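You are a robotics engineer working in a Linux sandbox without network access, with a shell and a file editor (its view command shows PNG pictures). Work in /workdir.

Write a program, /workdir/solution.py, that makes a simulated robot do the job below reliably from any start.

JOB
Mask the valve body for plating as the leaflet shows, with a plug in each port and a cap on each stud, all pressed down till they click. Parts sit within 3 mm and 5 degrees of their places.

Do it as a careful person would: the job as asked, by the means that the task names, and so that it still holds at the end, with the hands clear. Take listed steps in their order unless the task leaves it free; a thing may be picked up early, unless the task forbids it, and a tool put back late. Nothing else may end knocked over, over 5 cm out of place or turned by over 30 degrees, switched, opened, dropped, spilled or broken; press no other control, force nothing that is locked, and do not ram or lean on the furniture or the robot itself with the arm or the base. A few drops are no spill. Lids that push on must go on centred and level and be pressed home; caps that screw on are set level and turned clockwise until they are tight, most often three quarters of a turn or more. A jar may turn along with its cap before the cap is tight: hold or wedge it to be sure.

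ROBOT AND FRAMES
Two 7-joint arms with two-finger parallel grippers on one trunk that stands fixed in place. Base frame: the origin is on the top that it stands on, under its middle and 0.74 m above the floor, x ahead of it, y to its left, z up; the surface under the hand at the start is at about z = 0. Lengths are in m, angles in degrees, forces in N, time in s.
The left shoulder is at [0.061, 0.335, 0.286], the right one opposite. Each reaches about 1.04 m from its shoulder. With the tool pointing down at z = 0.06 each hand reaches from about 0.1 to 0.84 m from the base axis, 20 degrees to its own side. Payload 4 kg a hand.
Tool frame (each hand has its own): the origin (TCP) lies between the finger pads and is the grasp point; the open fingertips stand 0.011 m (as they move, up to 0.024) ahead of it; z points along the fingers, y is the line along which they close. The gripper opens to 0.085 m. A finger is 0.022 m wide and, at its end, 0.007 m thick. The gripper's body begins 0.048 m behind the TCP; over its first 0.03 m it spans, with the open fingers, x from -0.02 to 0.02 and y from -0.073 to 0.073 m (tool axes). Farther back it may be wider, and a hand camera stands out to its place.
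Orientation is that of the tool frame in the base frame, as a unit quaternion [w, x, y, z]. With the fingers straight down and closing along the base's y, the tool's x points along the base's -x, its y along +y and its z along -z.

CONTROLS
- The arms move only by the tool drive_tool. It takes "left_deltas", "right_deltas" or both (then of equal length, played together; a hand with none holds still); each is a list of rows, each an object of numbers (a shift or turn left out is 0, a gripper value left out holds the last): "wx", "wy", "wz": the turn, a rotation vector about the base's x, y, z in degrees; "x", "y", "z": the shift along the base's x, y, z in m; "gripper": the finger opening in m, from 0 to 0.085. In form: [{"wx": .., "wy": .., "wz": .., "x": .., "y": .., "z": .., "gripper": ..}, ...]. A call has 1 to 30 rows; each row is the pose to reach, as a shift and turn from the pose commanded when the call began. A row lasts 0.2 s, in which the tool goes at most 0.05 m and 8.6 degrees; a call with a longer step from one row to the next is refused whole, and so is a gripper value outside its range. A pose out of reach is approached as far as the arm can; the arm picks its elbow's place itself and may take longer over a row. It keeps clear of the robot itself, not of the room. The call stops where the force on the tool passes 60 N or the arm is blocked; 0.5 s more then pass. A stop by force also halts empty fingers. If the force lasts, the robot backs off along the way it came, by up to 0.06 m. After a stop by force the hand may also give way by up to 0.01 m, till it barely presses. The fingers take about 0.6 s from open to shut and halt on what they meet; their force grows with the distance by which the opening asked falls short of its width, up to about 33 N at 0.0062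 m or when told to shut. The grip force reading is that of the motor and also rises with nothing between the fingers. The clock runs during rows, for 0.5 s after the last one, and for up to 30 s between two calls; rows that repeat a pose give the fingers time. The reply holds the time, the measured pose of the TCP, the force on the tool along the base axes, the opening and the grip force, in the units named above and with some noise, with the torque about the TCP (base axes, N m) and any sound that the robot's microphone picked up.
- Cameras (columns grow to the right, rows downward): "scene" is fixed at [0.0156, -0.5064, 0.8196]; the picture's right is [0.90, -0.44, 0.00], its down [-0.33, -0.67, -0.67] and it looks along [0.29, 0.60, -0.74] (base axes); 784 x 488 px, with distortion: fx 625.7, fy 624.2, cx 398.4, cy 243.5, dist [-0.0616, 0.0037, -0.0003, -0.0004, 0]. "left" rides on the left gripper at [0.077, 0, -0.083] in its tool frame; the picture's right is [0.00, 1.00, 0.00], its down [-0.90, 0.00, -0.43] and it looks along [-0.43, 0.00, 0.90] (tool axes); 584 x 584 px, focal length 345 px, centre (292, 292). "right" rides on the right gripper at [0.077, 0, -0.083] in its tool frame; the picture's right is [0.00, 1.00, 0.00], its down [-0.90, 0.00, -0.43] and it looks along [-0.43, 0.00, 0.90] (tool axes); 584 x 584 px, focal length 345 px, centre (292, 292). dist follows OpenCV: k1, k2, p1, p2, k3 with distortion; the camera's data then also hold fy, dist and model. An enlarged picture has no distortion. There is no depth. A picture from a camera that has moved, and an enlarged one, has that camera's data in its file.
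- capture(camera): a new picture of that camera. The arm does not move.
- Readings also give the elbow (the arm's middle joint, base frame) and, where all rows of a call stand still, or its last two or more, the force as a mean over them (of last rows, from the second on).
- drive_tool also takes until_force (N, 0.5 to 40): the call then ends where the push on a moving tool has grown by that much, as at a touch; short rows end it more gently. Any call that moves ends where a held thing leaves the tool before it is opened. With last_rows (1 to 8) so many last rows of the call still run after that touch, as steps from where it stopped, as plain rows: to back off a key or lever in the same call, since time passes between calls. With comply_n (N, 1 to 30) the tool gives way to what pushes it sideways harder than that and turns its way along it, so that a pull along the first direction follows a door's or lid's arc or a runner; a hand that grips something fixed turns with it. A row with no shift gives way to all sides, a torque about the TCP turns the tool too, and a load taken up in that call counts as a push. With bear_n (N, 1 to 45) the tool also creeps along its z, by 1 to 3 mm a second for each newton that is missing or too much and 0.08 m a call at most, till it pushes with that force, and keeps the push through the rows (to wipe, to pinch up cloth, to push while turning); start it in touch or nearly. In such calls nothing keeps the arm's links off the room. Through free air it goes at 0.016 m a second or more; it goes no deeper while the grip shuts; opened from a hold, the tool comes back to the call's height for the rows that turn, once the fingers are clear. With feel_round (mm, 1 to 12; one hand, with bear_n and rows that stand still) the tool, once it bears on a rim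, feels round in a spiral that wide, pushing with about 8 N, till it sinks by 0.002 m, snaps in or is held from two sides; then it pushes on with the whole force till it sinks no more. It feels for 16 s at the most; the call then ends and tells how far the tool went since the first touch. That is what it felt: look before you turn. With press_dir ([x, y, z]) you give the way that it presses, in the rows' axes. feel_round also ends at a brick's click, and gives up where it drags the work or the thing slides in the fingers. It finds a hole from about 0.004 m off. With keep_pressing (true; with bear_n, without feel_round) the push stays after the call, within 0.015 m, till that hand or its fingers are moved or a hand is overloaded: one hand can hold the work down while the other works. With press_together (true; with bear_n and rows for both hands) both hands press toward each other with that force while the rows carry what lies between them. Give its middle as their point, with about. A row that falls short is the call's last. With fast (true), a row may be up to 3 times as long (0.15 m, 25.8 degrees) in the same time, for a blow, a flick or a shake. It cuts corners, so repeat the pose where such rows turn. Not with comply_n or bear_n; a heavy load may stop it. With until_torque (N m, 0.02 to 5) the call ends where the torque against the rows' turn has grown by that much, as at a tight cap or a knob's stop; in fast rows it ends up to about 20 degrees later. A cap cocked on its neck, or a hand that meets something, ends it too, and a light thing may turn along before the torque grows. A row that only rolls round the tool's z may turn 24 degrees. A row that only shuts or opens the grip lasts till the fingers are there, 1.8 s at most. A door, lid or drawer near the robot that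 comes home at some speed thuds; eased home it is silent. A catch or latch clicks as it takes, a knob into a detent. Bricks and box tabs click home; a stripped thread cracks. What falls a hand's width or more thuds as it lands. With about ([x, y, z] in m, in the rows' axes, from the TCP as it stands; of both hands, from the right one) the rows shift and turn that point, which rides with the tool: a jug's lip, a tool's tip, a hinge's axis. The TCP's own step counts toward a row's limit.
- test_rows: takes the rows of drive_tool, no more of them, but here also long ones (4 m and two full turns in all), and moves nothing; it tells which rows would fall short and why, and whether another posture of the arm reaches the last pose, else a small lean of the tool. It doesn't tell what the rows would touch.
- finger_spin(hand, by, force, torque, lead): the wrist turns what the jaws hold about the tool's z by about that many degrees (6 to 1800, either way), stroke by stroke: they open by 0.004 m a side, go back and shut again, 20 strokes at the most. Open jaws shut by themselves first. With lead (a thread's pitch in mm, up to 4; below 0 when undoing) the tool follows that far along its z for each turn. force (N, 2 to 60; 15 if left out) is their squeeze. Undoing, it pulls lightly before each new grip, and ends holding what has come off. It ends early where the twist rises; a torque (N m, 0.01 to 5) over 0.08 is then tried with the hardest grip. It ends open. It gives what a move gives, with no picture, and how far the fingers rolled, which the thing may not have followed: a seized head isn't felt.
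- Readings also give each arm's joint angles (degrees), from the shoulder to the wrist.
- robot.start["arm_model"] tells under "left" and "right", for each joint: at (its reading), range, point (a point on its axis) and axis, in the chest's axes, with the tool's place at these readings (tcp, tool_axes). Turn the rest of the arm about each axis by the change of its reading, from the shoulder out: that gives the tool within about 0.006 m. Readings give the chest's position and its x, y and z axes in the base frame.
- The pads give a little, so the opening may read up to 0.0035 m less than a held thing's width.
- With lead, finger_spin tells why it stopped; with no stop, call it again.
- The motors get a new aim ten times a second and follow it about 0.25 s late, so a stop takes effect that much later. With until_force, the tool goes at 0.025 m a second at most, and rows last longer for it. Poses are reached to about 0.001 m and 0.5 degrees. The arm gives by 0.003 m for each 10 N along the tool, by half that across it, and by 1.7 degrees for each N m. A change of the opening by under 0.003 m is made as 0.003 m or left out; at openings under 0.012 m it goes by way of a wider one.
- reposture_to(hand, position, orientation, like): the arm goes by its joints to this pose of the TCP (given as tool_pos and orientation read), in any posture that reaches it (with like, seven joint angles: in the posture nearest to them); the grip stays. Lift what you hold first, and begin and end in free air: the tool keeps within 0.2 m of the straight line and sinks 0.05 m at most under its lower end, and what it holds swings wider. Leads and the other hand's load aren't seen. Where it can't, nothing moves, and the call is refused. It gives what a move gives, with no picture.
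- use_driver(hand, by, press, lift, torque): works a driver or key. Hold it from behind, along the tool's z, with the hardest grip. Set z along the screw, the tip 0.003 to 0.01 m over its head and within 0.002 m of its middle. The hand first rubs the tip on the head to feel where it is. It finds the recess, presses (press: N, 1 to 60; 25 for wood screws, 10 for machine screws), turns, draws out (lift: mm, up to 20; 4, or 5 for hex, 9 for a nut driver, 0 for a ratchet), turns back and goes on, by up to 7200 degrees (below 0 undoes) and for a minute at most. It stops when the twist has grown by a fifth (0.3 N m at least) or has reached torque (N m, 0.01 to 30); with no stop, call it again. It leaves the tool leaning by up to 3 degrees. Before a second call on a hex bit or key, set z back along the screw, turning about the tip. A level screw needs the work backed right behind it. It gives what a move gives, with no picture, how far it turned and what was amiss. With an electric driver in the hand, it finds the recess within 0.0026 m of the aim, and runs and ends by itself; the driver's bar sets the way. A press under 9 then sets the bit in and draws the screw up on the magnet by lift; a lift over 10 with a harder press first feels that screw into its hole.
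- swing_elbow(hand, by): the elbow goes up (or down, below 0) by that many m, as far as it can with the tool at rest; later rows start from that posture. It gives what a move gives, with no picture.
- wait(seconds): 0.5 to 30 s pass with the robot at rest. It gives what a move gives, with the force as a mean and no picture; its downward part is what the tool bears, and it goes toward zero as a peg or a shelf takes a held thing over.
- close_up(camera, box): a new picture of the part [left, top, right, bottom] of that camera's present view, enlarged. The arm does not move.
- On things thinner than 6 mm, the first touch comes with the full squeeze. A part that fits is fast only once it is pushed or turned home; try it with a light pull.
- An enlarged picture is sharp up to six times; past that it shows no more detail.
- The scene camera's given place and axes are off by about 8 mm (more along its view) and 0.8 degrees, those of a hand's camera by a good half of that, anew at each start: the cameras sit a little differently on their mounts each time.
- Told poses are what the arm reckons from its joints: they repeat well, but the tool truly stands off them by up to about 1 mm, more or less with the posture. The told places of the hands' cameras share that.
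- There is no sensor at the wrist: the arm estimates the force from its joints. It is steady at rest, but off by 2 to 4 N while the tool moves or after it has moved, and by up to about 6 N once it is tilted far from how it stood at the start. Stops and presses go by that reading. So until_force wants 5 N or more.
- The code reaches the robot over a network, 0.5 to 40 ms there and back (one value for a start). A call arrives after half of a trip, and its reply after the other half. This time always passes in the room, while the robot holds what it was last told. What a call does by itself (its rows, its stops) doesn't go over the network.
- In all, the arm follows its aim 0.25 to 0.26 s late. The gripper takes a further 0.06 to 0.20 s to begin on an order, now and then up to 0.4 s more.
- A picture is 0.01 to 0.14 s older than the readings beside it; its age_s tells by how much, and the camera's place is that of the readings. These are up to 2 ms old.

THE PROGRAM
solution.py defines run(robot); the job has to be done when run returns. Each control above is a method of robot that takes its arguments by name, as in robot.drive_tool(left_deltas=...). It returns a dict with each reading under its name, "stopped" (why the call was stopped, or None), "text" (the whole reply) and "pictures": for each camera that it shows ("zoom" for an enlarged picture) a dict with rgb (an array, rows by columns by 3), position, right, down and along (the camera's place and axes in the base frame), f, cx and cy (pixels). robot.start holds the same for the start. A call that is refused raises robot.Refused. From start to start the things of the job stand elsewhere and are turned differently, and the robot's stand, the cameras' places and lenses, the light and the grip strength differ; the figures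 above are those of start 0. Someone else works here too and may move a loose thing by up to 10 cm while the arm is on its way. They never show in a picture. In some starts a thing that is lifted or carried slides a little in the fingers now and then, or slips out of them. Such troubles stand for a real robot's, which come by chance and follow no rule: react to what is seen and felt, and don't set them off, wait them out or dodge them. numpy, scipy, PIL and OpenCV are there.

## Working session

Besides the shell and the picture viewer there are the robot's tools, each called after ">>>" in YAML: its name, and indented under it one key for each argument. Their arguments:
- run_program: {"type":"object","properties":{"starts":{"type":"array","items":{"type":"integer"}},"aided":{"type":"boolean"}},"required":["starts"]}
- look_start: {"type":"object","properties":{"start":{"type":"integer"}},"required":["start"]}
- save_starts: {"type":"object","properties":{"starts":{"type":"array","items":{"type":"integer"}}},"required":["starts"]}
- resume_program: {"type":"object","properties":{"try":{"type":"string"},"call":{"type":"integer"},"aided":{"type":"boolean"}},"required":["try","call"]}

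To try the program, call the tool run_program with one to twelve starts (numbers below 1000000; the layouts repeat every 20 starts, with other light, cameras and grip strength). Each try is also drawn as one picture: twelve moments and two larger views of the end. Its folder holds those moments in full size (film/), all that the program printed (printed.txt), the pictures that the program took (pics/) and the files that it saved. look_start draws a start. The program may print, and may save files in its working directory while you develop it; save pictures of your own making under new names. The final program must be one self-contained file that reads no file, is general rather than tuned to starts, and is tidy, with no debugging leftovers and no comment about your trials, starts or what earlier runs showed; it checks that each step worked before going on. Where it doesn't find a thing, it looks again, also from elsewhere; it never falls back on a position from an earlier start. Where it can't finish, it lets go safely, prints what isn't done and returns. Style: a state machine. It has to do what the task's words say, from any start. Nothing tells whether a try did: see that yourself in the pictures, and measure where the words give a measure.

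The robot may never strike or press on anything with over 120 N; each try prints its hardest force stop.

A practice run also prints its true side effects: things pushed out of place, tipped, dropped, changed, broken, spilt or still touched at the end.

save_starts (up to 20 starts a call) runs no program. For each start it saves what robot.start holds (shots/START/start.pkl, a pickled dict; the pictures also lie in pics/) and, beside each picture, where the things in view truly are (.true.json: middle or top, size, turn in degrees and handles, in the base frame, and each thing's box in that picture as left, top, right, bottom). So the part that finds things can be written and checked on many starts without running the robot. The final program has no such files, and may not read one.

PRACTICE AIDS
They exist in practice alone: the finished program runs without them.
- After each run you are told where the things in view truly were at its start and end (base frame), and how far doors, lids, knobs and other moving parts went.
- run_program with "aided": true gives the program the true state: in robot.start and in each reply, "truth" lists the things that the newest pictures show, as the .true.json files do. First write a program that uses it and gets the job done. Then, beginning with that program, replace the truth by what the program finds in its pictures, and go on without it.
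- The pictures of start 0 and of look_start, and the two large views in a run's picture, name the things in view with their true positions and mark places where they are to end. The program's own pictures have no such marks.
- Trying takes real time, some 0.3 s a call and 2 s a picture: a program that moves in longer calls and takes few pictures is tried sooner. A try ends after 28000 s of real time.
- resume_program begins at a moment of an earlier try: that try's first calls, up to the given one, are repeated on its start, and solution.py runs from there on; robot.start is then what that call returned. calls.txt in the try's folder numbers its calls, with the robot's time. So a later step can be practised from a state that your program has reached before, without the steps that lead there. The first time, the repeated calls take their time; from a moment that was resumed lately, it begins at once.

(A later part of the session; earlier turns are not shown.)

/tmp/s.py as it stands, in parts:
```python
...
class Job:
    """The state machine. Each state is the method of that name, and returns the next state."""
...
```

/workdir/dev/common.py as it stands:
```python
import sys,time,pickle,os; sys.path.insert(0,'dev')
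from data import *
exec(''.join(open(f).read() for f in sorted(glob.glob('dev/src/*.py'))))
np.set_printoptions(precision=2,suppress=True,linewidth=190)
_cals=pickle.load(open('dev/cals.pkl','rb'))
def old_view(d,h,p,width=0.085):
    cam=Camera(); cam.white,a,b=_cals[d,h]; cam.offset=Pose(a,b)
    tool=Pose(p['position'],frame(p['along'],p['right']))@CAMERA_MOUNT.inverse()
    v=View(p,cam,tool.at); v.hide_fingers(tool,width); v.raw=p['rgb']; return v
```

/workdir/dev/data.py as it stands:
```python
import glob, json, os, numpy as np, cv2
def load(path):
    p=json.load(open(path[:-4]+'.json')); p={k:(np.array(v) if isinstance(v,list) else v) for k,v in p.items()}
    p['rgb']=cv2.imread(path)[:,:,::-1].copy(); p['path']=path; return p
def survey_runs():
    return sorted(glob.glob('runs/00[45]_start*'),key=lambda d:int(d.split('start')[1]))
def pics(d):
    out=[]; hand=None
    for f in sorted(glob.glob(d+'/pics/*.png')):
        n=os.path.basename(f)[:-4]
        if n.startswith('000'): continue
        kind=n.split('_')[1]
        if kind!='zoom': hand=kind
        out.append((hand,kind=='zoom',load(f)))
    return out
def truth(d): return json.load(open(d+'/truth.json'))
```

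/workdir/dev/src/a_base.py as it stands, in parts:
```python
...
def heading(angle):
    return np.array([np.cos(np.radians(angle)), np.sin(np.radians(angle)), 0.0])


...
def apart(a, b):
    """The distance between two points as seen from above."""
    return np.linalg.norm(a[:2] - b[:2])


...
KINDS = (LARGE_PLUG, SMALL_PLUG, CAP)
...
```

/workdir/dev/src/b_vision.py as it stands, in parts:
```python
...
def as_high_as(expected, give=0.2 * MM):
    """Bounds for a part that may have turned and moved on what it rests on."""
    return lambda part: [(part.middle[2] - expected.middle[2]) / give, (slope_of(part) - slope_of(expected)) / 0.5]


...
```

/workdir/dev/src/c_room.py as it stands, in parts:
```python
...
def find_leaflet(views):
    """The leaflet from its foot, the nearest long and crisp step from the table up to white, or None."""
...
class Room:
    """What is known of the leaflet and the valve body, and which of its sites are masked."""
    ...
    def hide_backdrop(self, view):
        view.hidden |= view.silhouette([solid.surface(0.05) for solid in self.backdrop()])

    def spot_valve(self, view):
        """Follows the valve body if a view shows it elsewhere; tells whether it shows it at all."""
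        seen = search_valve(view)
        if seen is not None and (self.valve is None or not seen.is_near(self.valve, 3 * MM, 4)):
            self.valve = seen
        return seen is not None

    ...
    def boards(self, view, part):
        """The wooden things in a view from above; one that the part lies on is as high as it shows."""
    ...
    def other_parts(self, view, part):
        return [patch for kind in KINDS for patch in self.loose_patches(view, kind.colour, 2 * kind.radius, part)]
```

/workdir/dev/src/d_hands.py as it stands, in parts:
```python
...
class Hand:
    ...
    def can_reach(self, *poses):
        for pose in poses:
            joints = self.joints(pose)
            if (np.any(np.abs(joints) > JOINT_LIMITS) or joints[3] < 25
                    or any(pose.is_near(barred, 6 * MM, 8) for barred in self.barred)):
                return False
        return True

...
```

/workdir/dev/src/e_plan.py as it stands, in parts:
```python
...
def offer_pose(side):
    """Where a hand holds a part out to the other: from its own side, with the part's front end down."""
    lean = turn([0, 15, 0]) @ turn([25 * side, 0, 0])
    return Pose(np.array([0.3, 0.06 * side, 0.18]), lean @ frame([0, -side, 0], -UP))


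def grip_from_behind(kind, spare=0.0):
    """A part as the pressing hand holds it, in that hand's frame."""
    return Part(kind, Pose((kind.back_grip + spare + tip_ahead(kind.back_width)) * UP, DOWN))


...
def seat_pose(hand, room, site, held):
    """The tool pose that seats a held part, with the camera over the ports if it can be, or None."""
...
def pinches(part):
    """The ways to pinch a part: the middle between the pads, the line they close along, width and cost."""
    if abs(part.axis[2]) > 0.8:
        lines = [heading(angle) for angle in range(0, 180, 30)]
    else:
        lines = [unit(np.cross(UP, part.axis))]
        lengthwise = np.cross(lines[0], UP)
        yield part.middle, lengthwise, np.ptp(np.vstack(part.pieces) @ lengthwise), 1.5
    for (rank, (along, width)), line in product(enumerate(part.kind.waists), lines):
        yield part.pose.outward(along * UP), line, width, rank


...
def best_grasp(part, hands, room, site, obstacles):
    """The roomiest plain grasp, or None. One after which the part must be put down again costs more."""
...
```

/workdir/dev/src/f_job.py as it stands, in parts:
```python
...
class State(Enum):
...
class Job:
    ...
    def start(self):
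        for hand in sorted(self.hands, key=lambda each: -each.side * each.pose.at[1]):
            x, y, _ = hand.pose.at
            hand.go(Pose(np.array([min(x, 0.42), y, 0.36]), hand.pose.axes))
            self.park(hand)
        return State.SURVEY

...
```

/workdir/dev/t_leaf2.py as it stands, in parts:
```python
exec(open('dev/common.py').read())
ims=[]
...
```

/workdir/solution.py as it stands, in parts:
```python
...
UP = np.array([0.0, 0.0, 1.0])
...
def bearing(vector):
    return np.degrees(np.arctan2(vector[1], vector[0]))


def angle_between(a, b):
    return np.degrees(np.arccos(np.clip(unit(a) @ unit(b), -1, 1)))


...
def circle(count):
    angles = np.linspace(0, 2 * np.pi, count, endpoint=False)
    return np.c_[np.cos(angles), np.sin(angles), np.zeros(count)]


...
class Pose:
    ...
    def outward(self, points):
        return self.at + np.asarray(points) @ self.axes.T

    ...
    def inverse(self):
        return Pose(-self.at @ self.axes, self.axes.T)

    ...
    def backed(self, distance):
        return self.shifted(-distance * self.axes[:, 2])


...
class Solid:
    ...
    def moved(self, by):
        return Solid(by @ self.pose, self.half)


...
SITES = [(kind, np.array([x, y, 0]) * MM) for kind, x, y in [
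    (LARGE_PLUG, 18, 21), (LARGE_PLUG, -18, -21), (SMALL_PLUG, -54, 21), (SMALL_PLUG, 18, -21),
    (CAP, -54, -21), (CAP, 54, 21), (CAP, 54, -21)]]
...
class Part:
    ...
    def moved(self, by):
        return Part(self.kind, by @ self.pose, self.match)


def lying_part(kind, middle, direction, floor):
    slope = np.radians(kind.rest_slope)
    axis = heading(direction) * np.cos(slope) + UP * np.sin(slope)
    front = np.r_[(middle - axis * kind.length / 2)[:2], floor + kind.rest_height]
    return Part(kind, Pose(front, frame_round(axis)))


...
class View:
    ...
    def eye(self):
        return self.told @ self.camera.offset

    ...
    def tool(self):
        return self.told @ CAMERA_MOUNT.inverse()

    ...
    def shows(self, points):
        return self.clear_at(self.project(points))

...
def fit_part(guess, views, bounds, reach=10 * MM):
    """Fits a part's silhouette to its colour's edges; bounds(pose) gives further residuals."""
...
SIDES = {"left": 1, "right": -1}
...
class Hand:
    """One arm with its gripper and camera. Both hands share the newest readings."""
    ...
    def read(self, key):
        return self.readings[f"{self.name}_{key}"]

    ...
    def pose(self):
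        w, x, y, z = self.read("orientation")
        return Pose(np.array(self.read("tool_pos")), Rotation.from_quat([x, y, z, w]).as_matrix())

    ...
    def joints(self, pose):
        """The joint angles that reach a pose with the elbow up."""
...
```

```bash
cd /workdir && cat > dev/harness.py <<'E'


# ================= development harness =================
import pickle, time
np.set_printoptions(precision=2, suppress=True, linewidth=200)
_log = None
def P(*a): print(*a, file=_log, flush=True)
class Spy:
    def __init__(s, robot): s.r, s.start, s.Refused, s.calls, s.n = robot, robot.start, robot.Refused, [], 0
    def __getattr__(s, name):
        f = getattr(s.r, name)
        def call(**k):
            s.n += 1
            try: reply = f(**k)
            except s.Refused as e:
                s.calls.append((name, k, str(e))); P('   #%d REFUSED' % s.n, name, e); raise
            slim = {a: b for a, b in reply.items() if a != 'pictures'}
            slim['pictures'] = {c: {a: b for a, b in p.items() if a != 'rgb'} for c, p in (reply.get('pictures') or {}).items()}
            s.calls.append((name, k, slim))
            text = reply['text']
            odd = [l for l in text.split('\n') if l and not l.startswith(('left_', 'right_', 't:', 'chest', 'left joints', 'right joints'))]
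            if name in ('drive_tool', 'reposture_to'):
                h = k.get('hand') or [a for a in k if a.endswith('_deltas')][0].split('_')[0]
                opts = {a: b for a, b in k.items() if a in ('until_force', 'bear_n', 'feel_round')}
                P('   #%d %s %s t%.0f' % (s.n, name[:5], h[0], reply['t']), np.array(reply[h + '_tool_pos']) * 1e3, 'F', reply[h + '_force'], 'w%.1f' % (reply[h + '_gripper_width'] * 1e3), opts or '', reply['stopped'] or '', odd or '', 'q', np.int32(reply[h + '_joint angles']) if name[0] == 'r' else '')
            elif name == 'test_rows' and 'every row is in reach' not in text: P('   #%d TEST' % s.n, text[:500])
            elif name != 'test_rows': P('   #%d %s %s' % (s.n, name, k['camera']))
            return reply
        return call
def _wrap(owner, name, show):
    f = owner[name] if isinstance(owner, dict) else getattr(owner, name)
    def g(*a, **k):
        t = time.process_time(); r = f(*a, **k); P('  ', name, show(r, *a), '(%.1fs)' % (time.process_time() - t)); return r
    if isinstance(owner, dict): owner[name] = g
    else: setattr(owner, name, g)
def _pose(p): return 'None' if p is None else '%s yaw %.1f' % (p.at * 1e3, bearing(p.axes[:, 0]))
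def _part(p): return '%s m%.2f mid %s axis %s low %.1f' % (p.kind.name, p.match, p.middle * 1e3, p.axis, p.lowest * 1e3)
def _grasp(g, part, *a):
    if g is None: return 'None'
    h = part.moved(g.tool.inverse()); return '%s cost %.1f w%.0f open%.0f lean %.0f mid %s axis %s' % (g.hand.name, g.cost, g.width * 1e3, g.opening * 1e3, angle_between(g.tool.axes[:, 2], -UP), h.middle * 1e3, h.axis)
def instrument():
    G = globals()
    _wrap(G, 'search_valve', lambda r, *a: _pose(r))
    _wrap(G, 'fit_valve', lambda r, *a: '%s %s' % (_pose(r[0]), r[1]))
    _wrap(G, 'calibrate', lambda r, c, s: '%s err %.2f off %s' % (_pose(r[0]), r[1] * 1e3, c.offset.at * 1e3))
    _wrap(G, 'fit_part', lambda r, g, *a: '%s d %s' % (_part(r), (r.middle - g.middle) * 1e3))
    _wrap(G, 'find_part', lambda r, *a: _part(r))
    _wrap(G, 'best_grasp', _grasp)
    _wrap(G, 'find_leaflet', lambda r, *a: r and '%s half %s' % (r.pose.outward(r.half * [-1, 0, -1]), r.half))
    _wrap(G, 'covered', lambda r, v, p, s: (s, r and round(float(r), 2)))
    _wrap(G, 'shows_closed_end', lambda r, *a: r)
    _wrap(Job, 'measure_held', lambda r, j, *a: 'HELD front %s axis %s m%.2f' % (j.held.pose.at * 1e3, j.held.axis, j.held.match))
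    def state(name):
        f = getattr(Job, name)
        def g(job):
            P('==', name.upper(), 'site', len(job.room.filled), job.hand.name, 'call', job.hands[0].robot.n, 'real %.0f' % (time.time() - T0))
            try: r = f(job)
            except Setback as e: P('!! SETBACK', name, e); raise
            if name == 'survey': P('   spots', [(s.kind.name, np.round(s.place[:2], 3).tolist()) for s in job.spots])
            if name == 'align' and job.seat is not None: P('   seat', _pose(job.seat))
            return r
        setattr(Job, name, g)
    for s in State:
        if s is not State.END: state(s.name.lower())
T0 = time.time()
def run(robot):
    global _log
    _log = open('log.txt', 'w'); instrument(); spy = Spy(robot)
    try: Job(spy).run()
    except Exception:
        import traceback; P(traceback.format_exc()); print(traceback.format_exc()[-600:])
    finally:
        pickle.dump(({a: b for a, b in robot.start.items() if a != 'pictures'}, spy.calls), open('calls.pkl', 'wb'))
        P('real %.0f cpu %.0f' % (time.time() - T0, time.process_time()))
E
cat > dev/build.sh <<'E'
#!/bin/bash
cd /workdir; cat dev/src/*.py > solution.py
[ "$1" = dev ] && cat dev/harness.py >> solution.py
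[ -n "$2" ] && cat $2 >> solution.py
python3 -m py_compile solution.py && rm -rf __pycache__
E
chmod +x dev/build.sh
cat > dev/t_plan.py <<'E'
exec(open('dev/common.py').read())
L,R=[Hand(None,n,{}) for n in SIDES]; L.other,R.other=R,L
for h in (L,R):
    o=offer_pose(h.side); print(h.name,'offer',o.axes.T,h.joints(o),h.joints(o.backed(.06)))
for d in survey_runs():
    room=Room(); vs=[old_view(d,h,p) for h,z,p in pics(d) if not z]
    room.leaflet=find_leaflet(vs)
    for v in vs: room.hide_backdrop(v)
    found=[room.spot_valve(v) for v in vs]
    T=[t for t in truth(d) if 'masking' in t['name']]; lf=[t for t in T if 'leaflet' in t['name']][0]
    print('==',d,found,room.valve.at,'leaflet y',room.leaflet.pose.outward(room.leaflet.half*[-1,-1,-1])[1].round(3),room.leaflet.pose.outward(room.leaflet.half*[-1,1,-1])[1].round(3),'true',round(lf['centre'][1]-.21,3),round(lf['centre'][1]+.21,3))
    print('   press',[''.join(h.name[0] for h in (L,R) if seat_pose(h,room,s,grip_from_behind(SITES[s][0])) is not None) for s in range(7)])
    spots=[]
    for v,kind in product(vs,KINDS):
        for p in room.spots(v,kind):
            if all(k is not kind or apart(q,p)>0.022 for k,q in spots): spots.append((kind,p))
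    for kind,p in spots:
        true=min(apart(np.array(t['centre']),p) for t in T)<0.015
        v=min(vs,key=lambda v:apart(v.eye.at,p)+(0 if v.shows(p+0.03*circle(8)).all() else 1))
        if not true: print('   FALSE',kind.name,p); continue
        floor=0.014 if [t for t in T if apart(np.array(t['centre']),p)<0.015][0]['centre'][2]>0.02 else 0
        part=max((fit_part(g,[v],as_high_as(g)) for g in [lying_part(kind,p,a,floor) for a in range(0,360,45)]),key=lambda f:f.match)
        t=time.time(); g=best_grasp(part,[L,R] if p[1]>0 else [R,L],room,[k for k,_ in SITES].index(kind),room.boards(v,part)+room.other_parts(v,part))
        if g is None: print('   NONE',kind.name,part.middle,part.axis,'%.2f'%part.match); continue
        h=part.moved(g.tool.inverse())
        if g.cost>1 or d.endswith('t0'): print('  ',kind.name,part.middle,'m%.2f'%part.match,g.hand.name,'cost %.1f w%.0f open%.0f lean %.0f'%(g.cost,g.width*1e3,g.opening*1e3,angle_between(g.tool.axes[:,2],-UP)),h.middle*1e3,h.axis,'%.1fs'%(time.time()-t))
E
time python3 dev/t_plan.py
```

```text
left offer [[-0.23  0.42 -0.88]
 [ 0.97  0.   -0.26]
 [-0.11 -0.91 -0.41]] [ -2.1   37.21   0.   139.15 -79.43  66.53 -20.39] [-12.94  32.65   0.   136.17 -65.97  70.1  -27.66]
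right offer [[-0.23 -0.42 -0.88]
 [-0.97  0.    0.26]
 [-0.11  0.91 -0.41]] [ -2.1   37.21   0.   139.15 -79.43  66.53 -20.39] [-12.94  32.65   0.   136.17 -65.97  70.1  -27.66]
== runs/005_start0 [True, True, True, True] [ 0.17 -0.08  0.04] leaflet y -0.305 0.131 true -0.305 0.115
   press ['lr', 'lr', 'lr', 'lr', 'l', 'lr', 'lr']
   FALSE large plug [ 0.37 -0.46  0.02]
   large plug [ 0.33 -0.    0.01] m0.81 right cost 0.2 w23 open35 lean 0 [-8.85  0.   16.36] [-0.97 -0.    0.24] 0.4s
   large plug [0.18 0.17 0.01] m1.00 right cost 0.7 w23 open35 lean 0 [-8.87 -0.   16.31] [-0.97 -0.    0.23] 0.4s
   small plug [ 0.41 -0.06  0.01] m0.96 right cost 0.2 w18 open30 lean 0 [-8.96  0.   18.45] [-0.99  0.    0.13] 0.3s
   small plug [0.3  0.16 0.01] m0.96 left cost 0.2 w18 open30 lean 0 [-8.96  0.   18.46] [-0.99  0.    0.13] 0.4s
   cap [ 0.34 -0.06  0.01] m0.75 right cost 1.2 w17 open29 lean 12 [-8.81 -0.   22.47] [-0.98 -0.    0.21] 0.5s
   cap [0.27 0.03 0.01] m0.98 right cost 0.5 w17 open29 lean 0 [-9.    0.   18.31] [-1.    0.    0.01] 0.4s
   cap [0.21 0.04 0.01] m0.77 right cost 0.5 w17 open29 lean 0 [-9.   -0.   18.42] [-1. -0.  0.] 0.4s
== runs/005_start1 [True, False, True, False] [ 0.26 -0.01  0.04] leaflet y -0.296 0.153 true -0.291 0.129
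   press ['lr', 'lr', 'lr', 'lr', 'lr', 'lr', 'lr']
   large plug [0.17 0.22 0.01] m0.99 right cost 1.8 w23 open35 lean 0 [-8.86 -0.   16.35] [-0.97 -0.    0.23] 1.4s
   large plug [ 0.14 -0.01  0.01] m1.00 right cost 2.8 w23 open35 lean 24 [-11.92  -0.    15.24] [-0.98  0.   -0.18] 1.0s
   small plug [0.11 0.07 0.01] m0.93 left cost 4.8 w10 open22 lean 17 [-20.46  -0.07  20.24] [-1.   -0.01 -0.08] 1.4s
   cap [0.33 0.04 0.01] m0.89 left cost 12.4 w28 open35 lean 0 [ 7.   -0.   17.87] [ 0. -1. -0.] 2.0s
   FALSE small plug [0.38 0.36 0.01]
== runs/005_start2 [True, True, True, False] [ 0.24 -0.12  0.04] leaflet y -0.291 0.147 true -0.3 0.12
   press ['lr', 'lr', 'lr', 'lr', 'lr', 'lr', 'lr']
   FALSE large plug [ 0.32 -0.5   0.02]
   cap [ 0.35 -0.28  0.01] m0.97 left cost 8.5 w17 open29 lean 0 [ 9.   -0.   18.28] [ 1.   -0.   -0.01] 5.1s
   cap [ 0.27 -0.33  0.01] m0.96 left cost 1.9 w17 open29 lean 12 [-12.8  -0.   17.9] [-0.98 -0.   -0.21] 0.9s
   cap [ 0.12 -0.12  0.01] m0.85 left cost 1.7 w17 open29 lean 12 [-8.81 -0.   22.46] [-0.98  0.    0.2 ] 0.9s
== runs/005_start6 [True, True, True, False] [0.29 0.1  0.04] leaflet y -0.037 0.401 true -0.037 0.383
   press ['lr', 'lr', 'lr', 'lr', 'lr', 'lr', 'lr']
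   large plug [0.2  0.35 0.01] m0.93 right cost 1.7 w23 open35 lean 12 [-4.49  0.   19.4 ] [-0.9   0.    0.44] 1.3s
   large plug [0.07 0.23 0.01] m0.99 right cost 11.4 w42 open54 lean 12 [-4.   -0.   17.52] [ 0.05 -0.97  0.23] 2.3s
   cap [0.15 0.04 0.01] m0.87 left cost 9.5 w28 open40 lean 0 [ 0.   0.  17.9] [ 0. -1. -0.] 2.5s
   FALSE large plug [ 0.32 -0.33  0.02]
   FALSE cap [ 0.2  -0.52  0.01]
== runs/005_start7 [True, False, True, False] [ 0.29 -0.05  0.04] leaflet y -0.264 0.184 true -0.257 0.163
   press ['lr', 'lr', 'lr', 'lr', 'lr', 'lr', 'lr']
   large plug [ 0.42 -0.3   0.01] m0.00 right cost 1.4 w23 open35 lean 12 [-8.87  0.24 21.41] [-0.97  0.05  0.23] 0.8s
   FALSE large plug [ 0.37 -0.5   0.02]
   small plug [0.15 0.03 0.01] m1.00 right cost 5.2 w10 open22 lean 17 [-20.46   0.09  20.25] [-1.    0.01 -0.07] 2.5s
   cap [ 0.21 -0.35  0.01] m0.73 left cost 1.9 w17 open29 lean 12 [-12.8  -0.   17.9] [-0.98 -0.   -0.21] 0.9s
   cap [ 0.2  -0.14  0.01] m0.80 left cost 1.9 w17 open29 lean 12 [-12.81   0.    17.84] [-0.98  0.   -0.2 ] 1.1s
== runs/005_start8 [True, False, True, False] [ 0.31 -0.    0.04] leaflet y -0.177 0.267 true -0.168 0.252
   press ['lr', 'lr', 'lr', 'lr', 'lr', 'lr', 'lr']
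   large plug [0.39 0.16 0.01] m1.00 left cost 9.3 w12 open24 lean 0 [19.15 -0.   16.7 ] [-0.97  0.    0.24] 4.5s
   small plug [0.32 0.12 0.01] m0.99 left cost 1.4 w18 open30 lean 12 [-8.98  0.   18.74] [-1.    0.   -0.08] 1.4s
   cap [ 0.29 -0.21  0.01] m0.82 right cost 9.2 w17 open29 lean 0 [-4.   -0.   18.39] [ 1. -0. -0.] 5.4s
   cap [0.27 0.15 0.01] m0.98 left cost 8.9 w17 open29 lean 0 [ 2.    0.   18.24] [ 1.   -0.   -0.01] 8.5s
   cap [ 0.15 -0.16  0.01] m0.99 left cost 10.3 w28 open40 lean 0 [ 7.    0.   17.78] [ 0.   -1.   -0.01] 1.4s
   FALSE large plug [ 0.37 -0.36  0.02]
== runs/005_start9 [True, True, True, True] [0.24 0.07 0.04] leaflet y -0.174 0.27 true -0.158 0.262
   press ['lr', 'lr', 'lr', 'lr', 'lr', 'lr', 'lr']
   small plug [0.32 0.16 0.01] m0.99 left cost 9.5 w42 open54 lean 0 [ 0.   -0.   16.49] [ 0.   -0.99  0.13] 2.6s
   small plug [0.12 0.02 0.01] m0.93 right cost 7.6 w10 open17 lean 12 [-19.69  -0.    24.91] [-0.94 -0.    0.34] 1.2s
   cap [ 0.27 -0.17  0.01] m0.98 right cost 2.9 w17 open24 lean 0 [-16.     0.    18.28] [-1.   -0.   -0.01] 0.8s
   FALSE large plug [ 0.32 -0.37  0.02]
== runs/005_start11 [True, False, True, False] [ 0.28 -0.06  0.04] leaflet y -0.278 0.165 true -0.264 0.156
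   press ['lr', 'lr', 'lr', 'lr', 'lr', 'lr', 'lr']
   FALSE large plug [ 0.37 -0.47  0.02]
   large plug [ 0.36 -0.15  0.01] m0.99 right cost 1.4 w23 open35 lean 12 [-8.86 -0.24 21.47] [-0.97 -0.05  0.23] 1.3s
   large plug [0.32 0.02 0.01] m0.99 left cost 1.4 w23 open35 lean 12 [-8.87 -0.24 21.42] [-0.97 -0.05  0.23] 0.8s
   cap [ 0.41 -0.06  0.01] m0.98 right cost 1.1 w17 open29 lean 0 [-9.    0.   18.26] [-1.    0.    0.01] 0.4s
   cap [ 0.16 -0.28  0.01] m0.95 left cost 1.7 w17 open29 lean 12 [-8.81  0.   22.44] [-0.98  0.    0.2 ] 0.4s
== runs/005_start12 [True, True, True, True] [ 0.19 -0.08  0.04] leaflet y -0.278 0.155 true -0.29 0.13
   press ['lr', 'lr', 'lr', 'lr', 'lr', 'lr', 'lr']
   FALSE large plug [ 0.32 -0.46  0.02]
   large plug [0.01 0.1  0.01] m0.98 right cost 1.9 w23 open35 lean 12 [-8.86  0.24 21.44] [-0.97  0.05  0.23] 0.6s
   small plug [ 0.3  -0.05  0.01] m0.89 right cost 4.8 w10 open22 lean 12 [-20.38  -0.37  22.3 ] [-0.99 -0.03  0.13] 1.4s
   small plug [ 0.3  -0.    0.01] m0.95 right cost 3.4 w10 open17 lean 0 [-20.38   0.    18.53] [-0.99 -0.    0.13] 1.5s
   cap [ 0.11 -0.21  0.01] m0.97 left cost 8.5 w17 open29 lean 0 [ 9.    0.   18.27] [1.   0.   0.01] 3.7s
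== runs/004_start13 [True, True, True, True] [ 0.16 -0.01  0.04] leaflet y -0.296 0.14 true -0.275 0.145
   press ['lr', 'lr', 'lr', 'lr', 'lr', 'lr', 'lr']
   large plug [ 0.35 -0.04  0.01] m0.98 right cost 3.7 w15 open22 lean 0 [-20.11   0.    17.67] [-0.97  0.    0.24] 4.3s
   small plug [0.14 0.25 0.01] m0.91 right cost 11.2 w42 open54 lean 12 [-0.   0.  18.7] [0.03 0.99 0.13] 1.3s
== runs/005_start14 [True, False, True, False] [ 0.33 -0.02  0.04] leaflet y -0.318 0.119 true -0.317 0.103
   press ['lr', 'lr', 'lr', 'lr', 'lr', 'lr', 'lr']
   large plug [0.34 0.14 0.01] m0.98 left cost 9.7 w42 open54 lean 0 [-4.    0.   14.48] [ 0.   -0.97  0.23] 3.1s
   large plug [ 0.08 -0.05  0.01] m0.99 left cost 11.2 w23 open35 lean 24 [11.92  0.   15.2 ] [ 0.98  0.   -0.18] 2.0s
   FALSE large plug [ 0.37 -0.46  0.02]
== runs/004_start17 [True, True, False, False] [ 0.23 -0.29  0.04] leaflet y -0.145 0.287 true -0.154 0.266
   press ['l', 'l', '', 'l', 'lr', 'l', 'l']
   FALSE large plug [ 0.32 -0.41  0.02]
   large plug [0.13 0.   0.01] m0.96 right cost 1.7 w23 open35 lean 12 [-4.52 -0.   19.47] [-0.9  -0.    0.43] 0.5s
   small plug [0.21 0.01 0.01] m0.86 left cost 8.3 w18 open30 lean 0 [-2.04 -0.   18.48] [ 0.99 -0.    0.13] 2.0s
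   small plug [0.18 0.08 0.01] m1.00 left cost 8.0 w18 open30 lean 0 [ 4.96  0.   18.46] [ 0.99 -0.    0.13] 4.0s
   cap [ 0.2  -0.02  0.01] m0.92 right cost 9.7 w28 open40 lean 0 [ 4.   -0.   17.85] [ 0. -1. -0.] 3.8s
   large plug [0.23 0.27 0.01] m0.91 right cost 1.7 w23 open30 lean 0 [-8.87 -0.   16.35] [-0.97 -0.    0.23] 1.6s
== runs/005_start18 [True, False, True, True] [0.32 0.07 0.04] leaflet y -0.153 0.293 true -0.142 0.278
   press ['lr', 'lr', 'lr', 'lr', 'lr', 'lr', 'lr']
   FALSE large plug [ 0.37 -0.37  0.02]
   large plug [0.21 0.16 0.01] m0.96 right cost 10.0 w42 open54 lean 0 [ 0.   -0.   14.52] [ 0.   -0.97  0.23] 2.8s
   small plug [0.16 0.02 0.01] m1.00 left cost 4.8 w10 open22 lean 17 [-20.46  -0.09  20.29] [-1.   -0.01 -0.08] 1.9s
   small plug [0.1  0.01 0.01] m0.93 left cost 12.1 w42 open54 lean 24 [ 4.    0.   19.09] [ 0.05 -0.99  0.12] 1.1s
   cap [ 0.32 -0.01  0.01] m0.98 right cost 9.4 w17 open29 lean 12 [-4.82 -0.   19.52] [-0.98 -0.   -0.2 ] 6.6s
   NONE cap [ 0.2  -0.08  0.01] [-0.97 -0.23 -0.  ] 0.83
   cap [ 0.13 -0.09  0.02] m0.87 right cost 1.6 w17 open29 lean 0 [-13.     0.    18.37] [-1. -0. -0.] 0.7s
== runs/005_start19 [True, True, True, False] [ 0.34 -0.15  0.04] leaflet y -0.334 0.124 true -0.316 0.104
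   press ['lr', 'lr', 'lr', 'lr', 'lr', 'lr', 'lr']
   FALSE large plug [ 0.37 -0.5   0.02]
   large plug [ 0.16 -0.22  0.01] m0.99 left cost 3.2 w23 open35 lean 24 [-11.91   0.    15.17] [-0.98  0.   -0.19] 2.1s
   large plug [0.09 0.05 0.01] m1.00 right cost 12.4 w42 open54 lean 24 [ 0.    0.   18.67] [0.09 0.97 0.21] 2.1s
   small plug [0.39 0.02 0.01] m0.93 left cost 9.5 w42 open54 lean 0 [ 0.    0.   16.49] [ 0.   -0.99  0.13] 2.2s
   cap [ 0.23 -0.29  0.02] m0.98 left cost 11.0 w28 open40 lean 0 [-4.    0.   17.85] [ 0. -1.  0.] 3.7s
real	3m0.214s
user	3m0.718s
sys	0m1.379s
```

```bash
cd /workdir && python3 - <<'E'
p='dev/src/e_plan.py'; s=open(p).read()
s=s.replace("""        lengthwise = np.cross(lines[0], UP)
        yield part.middle, lengthwise, np.ptp(np.vstack(part.pieces) @ lengthwise), 1.5
""","""        for twist in (0, 14, -14):
            lengthwise = heading(bearing(part.axis) + twist)
            yield part.middle, lengthwise, np.ptp(np.vstack(part.pieces) @ lengthwise), 1.5 + abs(twist) / 4
""")
open(p,'w').write(s)
p='dev/src/d_hands.py'; s=open(p).read()
s=s.replace("joints[3] < 25","joints[3] < 15")
open(p,'w').write(s)
E
dev/build.sh dev
```

```text
(no output)
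```

>>> run_program:
  starts: [0,1]
  aided: true

```text
start 0: the program ran to its end; ended at 1004 s after 587 calls; force stops 0; side effects: none; picture: runs/010_start0/film.png
truly, at the start (base frame, m): valve body middle [0.173, -0.079, 0.032], turned 45.0 degrees; large masking plug middle [0.331, -0.006, 0.01], turned 162.0 degrees; large masking plug middle [0.186, 0.174, 0.01], turned 136.0 degrees; small masking plug middle [0.304, 0.165, 0.008], turned 20.0 degrees; small masking plug middle [0.414, -0.065, 0.008], turned 3.0 degrees; masking cap middle [0.217, 0.039, 0.009], turned 64.0 degrees; masking cap middle [0.342, -0.066, 0.009], turned 144.0 degrees; masking cap middle [0.271, 0.032, 0.009], turned 127.0 degrees; masking leaflet middle [0.573, -0.095, 0.133], turned -96.0 degrees; cap board middle [0.28, -0.22, 0.012], turned -90.0 degrees; red plug middle [0.37, -0.453, 0.007], turned 90.0 degrees; plug holder middle [0.295, 0.1, 0.011], turned -90.0 degrees; thumb nut middle [0.367, 0.306, 0.026], turned -90.0 degrees; thumb nut middle [0.305, 0.306, 0.026], turned -90.0 degrees; orange plug middle [0.29, -0.483, 0.007], turned 90.0 degrees; rod cap middle [0.367, 0.362, 0.028], turned -90.0 degrees
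truly, at the end (base frame, m): valve body middle [0.173, -0.079, 0.032], turned 45.0 degrees; large masking plug middle [0.171, -0.051, 0.049], turned -19.0 degrees; large masking plug middle [0.175, -0.106, 0.049], turned 32.0 degrees; small masking plug middle [0.201, -0.081, 0.049], turned -71.0 degrees; small masking plug middle [0.12, -0.102, 0.049], turned -81.0 degrees; masking cap middle [0.226, -0.055, 0.056], turned 36.0 degrees; masking cap middle [0.196, -0.026, 0.056], turned -49.0 degrees; masking cap middle [0.15, -0.132, 0.057], turned -35.0 degrees; contact rod middle [0.367, 0.474, 0.074], turned -90.0 degrees; orange plug middle [0.29, -0.483, 0.007], turned 90.0 degrees; black plug middle [0.21, -0.433, 0.007], turned 90.0 degrees; red plug middle [0.37, -0.453, 0.007], turned 90.0 degrees; bearing bush middle [0.367, 0.418, 0.017], turned -90.0 degrees; parts board middle [0.305, 0.39, 0.013], turned -90.0 degrees
HAND_OVER: the cap sits too badly in the fingers to be handed over
HAND_OVER: the cap sits too badly in the fingers to be handed over
The valve body is masked.

start 1: the program did not end by itself; ended at 27334 s after 13756 calls; force stops 0; side effects: none; picture: runs/010_start1/film.png
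truly, at the start (base frame, m): valve body middle [0.26, -0.01, 0.032], turned -90.0 degrees; large masking plug middle [0.137, -0.009, 0.01], turned -43.0 degrees; small masking plug middle [0.11, 0.073, 0.009], turned 124.0 degrees; small masking plug middle [0.174, -0.058, 0.008], turned 60.0 degrees; masking cap middle [0.278, -0.158, 0.009], turned 153.0 degrees; masking cap middle [0.183, -0.201, 0.009], turned 134.0 degrees; masking cap middle [0.331, 0.045, 0.009], turned -120.0 degrees; masking leaflet middle [0.566, -0.081, 0.133], turned -91.0 degrees; cap board middle [0.375, -0.189, 0.012], turned -90.0 degrees; plug holder middle [0.295, 0.15, 0.011], turned -90.0 degrees; thumb nut middle [0.367, 0.356, 0.026], turned -90.0 degrees; thumb nut middle [0.305, 0.356, 0.026], turned -90.0 degrees; red plug middle [0.37, -0.403, 0.007], turned 90.0 degrees; rod cap middle [0.367, 0.412, 0.028], turned -90.0 degrees; thumb nut middle [0.243, 0.356, 0.026], turned -90.0 degrees; contact disc middle [0.305, 0.412, 0.022], turned -90.0 degrees
truly, at the end (base frame, m): valve body middle [0.26, -0.01, 0.032], turned -90.0 degrees; large masking plug middle [0.281, -0.028, 0.049], turned -111.0 degrees; large masking plug middle [0.239, 0.008, 0.049], turned -103.0 degrees; small masking plug middle [0.239, -0.028, 0.049], turned -55.0 degrees; small masking plug middle [0.281, 0.044, 0.049], turned -16.0 degrees; masking cap middle [0.281, -0.064, 0.056], turned -106.0 degrees; masking cap middle [0.183, -0.201, 0.009], turned 134.0 degrees; masking cap middle [0.239, 0.044, 0.056], turned 14.0 degrees; plug holder middle [0.295, 0.15, 0.011], turned -90.0 degrees; thumb nut middle [0.305, 0.356, 0.026], turned -90.0 degrees; thumb nut middle [0.367, 0.356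, 0.026], turned -90.0 degrees; thumb nut middle [0.243, 0.356, 0.026], turned -90.0 degrees; rod cap middle [0.367, 0.412, 0.028], turned -90.0 degrees; contact disc middle [0.305, 0.412, 0.022], turned -90.0 degrees; orange plug middle [0.29, -0.433, 0.007], turned 90.0 degrees; masking leaflet middle [0.566, -0.081, 0.133], turned -91.0 degrees
HAND_OVER: the right hand found no way: it found no way there; nothing moved
```

```bash
cd /workdir; du -sh runs/010*; grep -n '^==\|^!!' runs/010_start1/log.txt | sed -n '50,85p' | cut -c1-150; tail -n 42 runs/010_start1/log.txt | cut -c1-330
```

```text
46M	runs/010_start0
769M	runs/010_start1
476:== PLAN site 4 left call 312 real 700
478:== PICK site 4 left call 312 real 700
496:== HAND_OVER site 4 left call 328 real 726
527:== ALIGN site 4 right call 354 real 789
536:== PRESS site 4 right call 358 real 802
546:== CHECK site 4 right call 367 real 847
554:== CHOOSE site 5 right call 368 real 848
555:== INSPECT site 5 right call 368 real 848
567:== PLAN site 5 right call 373 real 863
569:== PICK site 5 right call 373 real 863
582:== HAND_OVER site 5 right call 384 real 888
584:!! SETBACK hand_over the right hand found no way: it found no way there; nothing moved
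585:== RECOVER site 5 right call 385 real 889
587:== PUT_DOWN site 5 right call 386 real 891
597:== CHOOSE site 5 right call 394 real 927
598:== INSPECT site 5 right call 394 real 927
610:== PLAN site 5 right call 399 real 936
612:== PICK site 5 right call 399 real 936
629:== HAND_OVER site 5 right call 414 real 960
659:== ALIGN site 5 left call 439 real 1017
668:== PRESS site 5 left call 443 real 1033
677:== CHECK site 5 left call 451 real 1053
686:== CHOOSE site 6 left call 452 real 1054
687:== INSPECT site 6 left call 452 real 1054
704:== PLAN site 6 right call 462 real 1078
706:== PICK site 6 right call 462 real 1078
718:== PLAN site 6 left call 472 real 1100
720:== PICK site 6 left call 472 real 1101
730:== PLAN site 6 left call 480 real 1117
732:== PICK site 6 left call 480 real 1118
742:== PLAN site 6 left call 488 real 1133
744:== PICK site 6 left call 488 real 1134
754:== PLAN site 6 left call 496 real 1148
756:== PICK site 6 left call 496 real 1148
764:== PLAN site 6 left call 502 real 1161
766:== PICK site 6 left call 502 real 1162
   shows_closed_end True (0.0s)
   #13730 drive l t27278 [ 189.5 -208.8  208.1] F [1.2, 0.6, -2.7] w28.9    q 
== PLAN site 6 left call 13730 real 27943
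   best_grasp left cost 0.7 w17 open29 lean 0 mid [-12.97   0.    17.28] axis [-1.    0.   -0.08] (0.5s)
== PICK site 6 left call 13730 real 27943
   #13731 repos l t27280 [254.9 -24.2 259.1] F [2.6, 0.6, -4.0] w28.9    q [ 61  15   1  97   0  66 -21]
   #13732 repos l t27282 [319.9 160.  310.5] F [2.1, 0.6, -2.7] w28.9    q [ 35   0   2 105   0  73   0]
   #13733 repos l t27286 [247.  -16.4 258.7] F [2.3, 3.4, -4.0] w28.9    q [61 14  0 98  0 66 67]
   #13734 repos l t27291 [ 174.2 -193.   207. ] F [2.1, 0.8, -2.4] w28.9    q [ 76  35  -2  76   1  68 146]
   #13736 drive l t27292 [ 174.2 -192.9  104.8] F [2.1, 1.3, -2.1] w28.9    q 
   #13737 close_up left
   fit_part cap m1.00 mid [ 182.17 -200.17    9.49] axis [ 0.69 -0.72  0.09] low -0.2 d [-0.94  2.09 -0.16] (0.0s)
   shows_closed_end True (0.0s)
   #13738 drive l t27293 [ 173.7 -193.3  207.6] F [3.0, 3.1, -3.7] w28.9    q 
== PLAN site 6 left call 13738 real 27959
   best_grasp left cost 0.5 w17 open29 lean 0 mid [-8.97  0.   17.36] axis [-1.    0.    0.08] (0.5s)
== PICK site 6 left call 13738 real 27960
   #13739 repos l t27298 [247.1 -16.4 259. ] F [1.4, 1.6, -3.5] w28.9    q [63 14  2 99  0 66 68]
   #13740 repos l t27303 [320.1 160.5 310.5] F [3.2, 1.5, -3.6] w28.9    q [ 42   0  10 105   0  73   0]
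   #13741 repos l t27304 [254.1 -24.4 258.5] F [3.7, 1.7, -2.7] w28.9    q [ 59  16  -2  96   0  67 -22]
   #13742 repos l t27306 [ 189.2 -208.9  206.7] F [1.4, 2.1, -3.8] w28.9    q [ 76  37   0  71   0  70 -31]
   #13744 drive l t27308 [ 189.2 -208.6  105. ] F [2.6, 2.2, -2.9] w28.9    q 
   #13745 close_up left
   fit_part cap m0.91 mid [ 181.75 -200.34    9.54] axis [-0.69  0.72 -0.09] low -0.0 d [-1.37  1.93 -0.11] (0.0s)
   shows_closed_end True (0.0s)
   #13746 drive l t27309 [ 189.9 -208.8  208. ] F [3.4, 1.8, -2.4] w28.9    q 
== PLAN site 6 left call 13746 real 27976
   best_grasp left cost 0.7 w17 open29 lean 0 mid [-12.97   0.    17.28] axis [-1.    0.   -0.08] (0.5s)
== PICK site 6 left call 13746 real 27976
   #13747 repos l t27311 [255.1 -24.1 259.6] F [1.3, 0.7, -2.7] w28.9    q [ 61  15   0  97   0  67 -21]
   #13748 repos l t27313 [320.1 160.  310. ] F [2.6, 0.5, -3.1] w28.9    q [ 36   1   3 105   0  73   0]
   #13749 repos l t27318 [246.9 -16.9 258.3] F [2.0, 2.9, -3.3] w28.9    q [60 14 -1 99  0 66 67]
   #13750 repos l t27322 [ 174.4 -193.1  206.7] F [2.8, 1.5, -2.4] w28.9    q [ 76  35  -2  75   1  68 146]
   #13752 drive l t27324 [ 173.2 -193.2  105.3] F [2.3, 2.6, -3.2] w28.9    q 
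   #13753 close_up left
   fit_part cap m1.00 mid [ 181.84 -200.04    9.5 ] axis [ 0.69 -0.72  0.09] low -0.2 d [-1.27  2.22 -0.15] (0.0s)
   shows_closed_end True (0.0s)
   #13754 drive l t27325 [ 174.8 -193.   206.9] F [1.7, 1.3, -4.0] w28.9    q 
== PLAN site 6 left call 13754 real 27992
   best_grasp left cost 0.5 w17 open29 lean 0 mid [-8.97  0.   17.36] axis [-1.    0.    0.08] (0.5s)
== PICK site 6 left call 13754 real 27992
   #13755 repos l t27330 [247.3 -16.4 258.4] F [0.9, 2.7, -2.5] w28.9    q [61 14  0 99  0 66 68]
```

```bash
cd /workdir && tail -1 runs/010_start0/log.txt; sed -n '1,175p' runs/010_start0/log.txt | cut -c1-190 | grep -v 'repos'
```

```text
real 1342 cpu 38
== START site 0 left call 0 real 0
   #1 drive r t1 [ 420.1 -285.1  360. ] F [-2.0, -0.2, 1.2] w85.1    q 
   #5 drive l t14 [420.  105.  360.6] F [-1.5, 0.5, -0.7] w85.1    q 
== SURVEY site 0 left call 8 real 24
   #12 capture left
   #14 capture left
   #22 capture right
   #24 capture right
   find_leaflet [ 0.48 -0.09  0.  ] half [0.1  0.22 0.15] (0.7s)
   search_valve [174. -76.  42.] yaw 44.0 (0.5s)
   spots [('large plug', [0.333, -0.005]), ('large plug', [0.188, 0.174]), ('small plug', [0.414, -0.062]), ('small plug', [0.305, 0.166]), ('cap', [0.342, -0.064]), ('cap', [0.273, 0.035]),
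== CHOOSE site 0 right call 24 real 64
== CALIBRATE site 0 right call 24 real 64
   #26 close_up right
   search_valve [172. -84.  42.] yaw 46.0 (0.5s)
   fit_valve [172.99 -84.38  42.  ] yaw 45.5 [0.53 0.64 0.14 0.44] (0.0s)
   #28 close_up right
   search_valve [170. -83.  42.] yaw 46.0 (0.5s)
   fit_valve [172.13 -83.52  42.  ] yaw 45.0 [0.33 0.53 0.25 0.64] (0.0s)
   #30 close_up right
   search_valve [167. -77.  42.] yaw 46.0 (0.6s)
   fit_valve [167.52 -77.06  42.  ] yaw 45.0 [0.89 0.58 0.14 0.56] (0.0s)
   #32 close_up right
   search_valve [173. -73.  42.] yaw 46.0 (0.5s)
   fit_valve [174.69 -73.3   42.  ] yaw 44.9 [0.28 0.42 0.19 0.92] (0.0s)
   calibrate [172.7  -78.36  41.59] yaw 45.2 err 0.26 off [ 4.21 -2.48  7.73] (0.1s)
== CHOOSE site 0 right call 32 real 88
== CALIBRATE site 0 right call 32 real 88
   #39 close_up left
   search_valve [173. -77.  42.] yaw 44.0 (0.6s)
   fit_valve [173.72 -77.09  41.59] yaw 45.0 [0.75 0.72 0.86 0.92] (0.0s)
   #41 close_up left
   search_valve [173. -77.  42.] yaw 46.0 (0.6s)
   fit_valve [173.64 -76.82  41.59] yaw 45.0 [0.89 0.94 0.78 1.  ] (0.0s)
   #43 close_up left
   search_valve [171. -77.  42.] yaw 46.0 (0.6s)
   fit_valve [171.   -77.64  41.59] yaw 45.1 [0.97 0.94 0.97 0.97] (0.0s)
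   #45 close_up left
   search_valve [172. -80.  42.] yaw 44.0 (0.6s)
   fit_valve [171.88 -80.47  41.59] yaw 45.0 [1.   0.89 0.97 0.97] (0.0s)
   calibrate [172.81 -78.75  41.17] yaw 45.3 err 0.12 off [-1.57 -0.61 -2.01] (0.1s)
== CHOOSE site 0 left call 45 real 121
== INSPECT site 0 left call 45 real 121
   #47 capture left
   search_valve [174. -79.  42.] yaw 46.0 (0.5s)
   #48 close_up left
   #50 close_up left
   fit_part large plug m0.98 mid [331.14  -5.97  10.07] axis [-0.3   0.92 -0.23] low -0.3 d [-0.23 -0.23 -0.32] (0.0s)
   fit_part large plug m0.31 mid [331.16  -6.31  11.46] axis [ 0.34 -0.93 -0.12] low 0.4 d [-0.21 -0.58  1.08] (0.1s)
   fit_part large plug m0.98 mid [331.14  -5.97  10.08] axis [-0.3   0.92 -0.24] low -0.2 d [ -0.23  -0.23 -10.42] (0.1s)
   fit_part large plug m0.27 mid [333.1  -12.13   7.  ] axis [-0. -0. -1.] low -13.5 d [  1.73  -6.39 -13.5 ] (0.1s)
   find_part large plug m0.98 mid [331.14  -5.97  10.36] axis [-0.3   0.92 -0.23] low 0.0 (0.7s)
== PLAN site 0 left call 50 real 129
   best_grasp left cost 0.2 w23 open35 lean 0 mid [-8.86 -0.   16.35] axis [-0.97 -0.    0.23] (0.5s)
== PICK site 0 left call 50 real 130
   #53 drive l t134 [334.1 -14.3 104.3] F [-1.7, -0.3, 3.1] w34.7    q 
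   #54 close_up left
   fit_part large plug m1.00 mid [330.7  -6.1  10.4] axis [-0.3   0.92 -0.23] low 0.0 d [-0.43 -0.14  0.04] (0.0s)
   #55 drive l t137 [333.7 -14.5  56.8] F [-0.8, -1.2, 1.3] w34.7 {'until_force': 10}   q 
   #56 drive l t139 [333.  -14.   27.2] F [-0.7, 1.0, 0.9] w34.7 {'until_force': 10}   q 
   #57 drive l t140 [333.6 -14.7  26.3] F [-1.4, 0.6, -1.1] w34.7    q 
   #58 drive l t141 [333.3 -14.5  27.6] F [-1.3, 0.6, -1.3] w34.7    q 
   #59 drive l t142 [333.5 -14.4  26.4] F [-0.7, 1.1, -1.2] w34.7    q 
   #60 drive l t143 [333.5 -14.7  26.5] F [-1.4, 1.7, -0.5] w19.1    q 
   #61 drive l t146 [333.6 -14.5  56.7] F [-1.7, 0.7, -1.5] w19.1 {'until_force': 15}   q 
   #62 drive l t147 [333.4 -14.7 207.2] F [-0.7, 0.7, -1.3] w19.1    q 
== HAND_OVER site 0 left call 62 real 148
   #65 drive l t154 [299.5  59.8 180. ] F [-3.9, 0.3, 2.2] w19.1    q 
   #68 drive r t160 [316.2  -6.1 238.6] F [1.0, -2.5, -1.8] w25.5    q 
   #69 close_up left
   #70 close_up right
   fit_part large plug m0.92 mid [300.46  41.55 181.94] axis [ 0.2  -0.62  0.76] low 162.5 d [ 0.31 -0.05  0.5 ] (0.0s)
   measure_held HELD front [10.4   0.24 11.18] axis [-0.97 -0.    0.23] m0.92 (0.1s)
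   #71 drive r t162 [312.7   4.7 227.2] F [-0.3, -0.1, 0.4] w25.5 {'until_force': 10}   q 
   #72 drive r t163 [312.6   4.7 227.3] F [1.3, -1.0, -0.4] w25.5    q 
   #73 drive r t164 [312.3   4.3 228. ] F [0.1, -0.3, 0.0] w25.5    q 
   #74 drive r t165 [313.1   3.9 228. ] F [-0.6, 0.9, -0.8] w25.5    q 
   #75 drive r t167 [306.3  23.4 204.2] F [-1.8, 0.2, 0.8] w25.5 {'until_force': 10}   q 
   #76 drive r t168 [306.1  23.3 205.3] F [0.7, 1.0, 0.3] w25.5    q 
   #77 drive r t169 [307.3  22.9 204. ] F [-0.3, -0.3, 0.3] w25.5    q 
   #78 drive r t170 [306.3  23.2 205.2] F [0.6, -0.7, -0.3] w25.5    q 
   #79 drive r t171 [306.4  23.1 205.1] F [0.0, -0.7, 0.2] w9.9    q 
   #80 drive l t172 [299.3  59.2 179.9] F [-3.7, 1.6, 1.9] w37.3    q 
   #81 drive l t173 [304.   96.1 196. ] F [-3.4, 0.2, 2.4] w37.3    q 
   #82 close_up left
   #83 close_up right
   fit_part large plug m0.90 mid [300.4   41.78 181.56] axis [ 0.2  -0.61  0.76] low 162.5 d [ 0.01  0.35 -0.4 ] (0.0s)
   measure_held HELD front [-0.01 -0.03 51.17] axis [ 0.01 -0.   -1.  ] m0.90 (0.1s)
   #84 drive l t175 [310.9 159.  224.8] F [-2.6, 0.1, 2.4] w37.3    q 
== ALIGN site 0 right call 86 real 200
   #88 drive r t190 [170.6 -50.4 128.2] F [-1.0, -1.9, -0.7] w9.9    q 
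   #89 close_up right
   fit_valve [172.5  -78.62  41.17] yaw 45.1 [1.   0.81 0.97 1.  ] (0.0s)
   #90 close_up right
   fit_part large plug m1.00 mid [170.81 -51.07  96.75] axis [-0.  0.  1.] low 76.2 d [-0.02 -0.28 -0.78] (0.0s)
   measure_held HELD front [ 0.32  0.06 51.95] axis [ 0.01 -0.01 -1.  ] m1.00 (0.0s)
   seat [170.17 -50.44  79.12] yaw -97.0
== PRESS site 0 right call 90 real 220
   #91 drive r t193 [170.  -50.2  97.3] F [-0.3, -1.3, 1.6] w9.9 {'until_force': 10}   q 
   #92 drive r t194 [170.  -50.2  97.3] F [-0.3, -1.3, 1.7] w9.9    q 
   #93 drive r t195 [171.4 -50.8  97.3] F [-0.6, -2.6, 0.7] w9.9    q 
   #94 drive r t196 [169.4 -50.1  96.1] F [-1.3, 0.2, 2.4] w9.9    q 
   #95 drive r t199 [170.2 -50.5  82.1] F [-0.9, -0.4, 2.0] w11.5 {'until_force': 8} stopped in row 15 (right hand): the force on the tool changed by as much as was asked; the commanded pose
   #96 drive r t201 [170.7 -49.8  73.7] F [-2.2, -4.0, 28.2] w11.5 {'bear_n': 32}  ['heard: snap'] q 
   #97 drive r t203 [170.7 -49.8  73.6] F [-0.8, -1.2, 1.4] w20.5    q 
   #98 drive r t204 [170.4 -50.5 200.7] F [-3.0, -1.1, 0.5] w20.7    q 
== CHECK site 0 right call 98 real 241
   #99 close_up right
   fit_valve [172.6  -78.15  41.17] yaw 45.0 [1.   0.61 0.94 0.97] (0.0s)
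   covered (0, 0.97) (0.0s)
== CHOOSE site 1 right call 99 real 242
== INSPECT site 1 right call 99 real 242
   #107 capture left
   search_valve [174. -79.  42.] yaw 44.0 (0.5s)
   #108 close_up left
   #110 close_up left
   fit_part large plug m1.00 mid [186.07 174.61  10.51] axis [-0.7   0.67 -0.24] low 0.2 d [-0.33 -0.29  0.13] (0.0s)
   fit_part large plug m0.32 mid [187.36 175.5    8.37] axis [ 0.69 -0.69 -0.23] low -2.0 d [ 0.96  0.6  -2.01] (0.1s)
   fit_part large plug m0.83 mid [186.04 174.64   8.14] axis [-0.7   0.67  0.23] low -4.5 d [ -0.35  -0.26 -12.35] (0.1s)
   fit_part large plug m1.00 mid [186.07 174.61  10.51] axis [-0.7   0.67 -0.24] low 0.2 d [-0.32 -0.29 -9.99] (0.0s)
   find_part large plug m1.00 mid [186.07 174.61  10.35] axis [-0.7   0.67 -0.24] low 0.0 (0.5s)
== PLAN site 1 left call 110 real 275
   best_grasp right cost 0.7 w23 open35 lean 0 mid [-8.86 -0.   16.36] axis [-0.97 -0.    0.24] (0.5s)
== PICK site 1 left call 110 real 275
```

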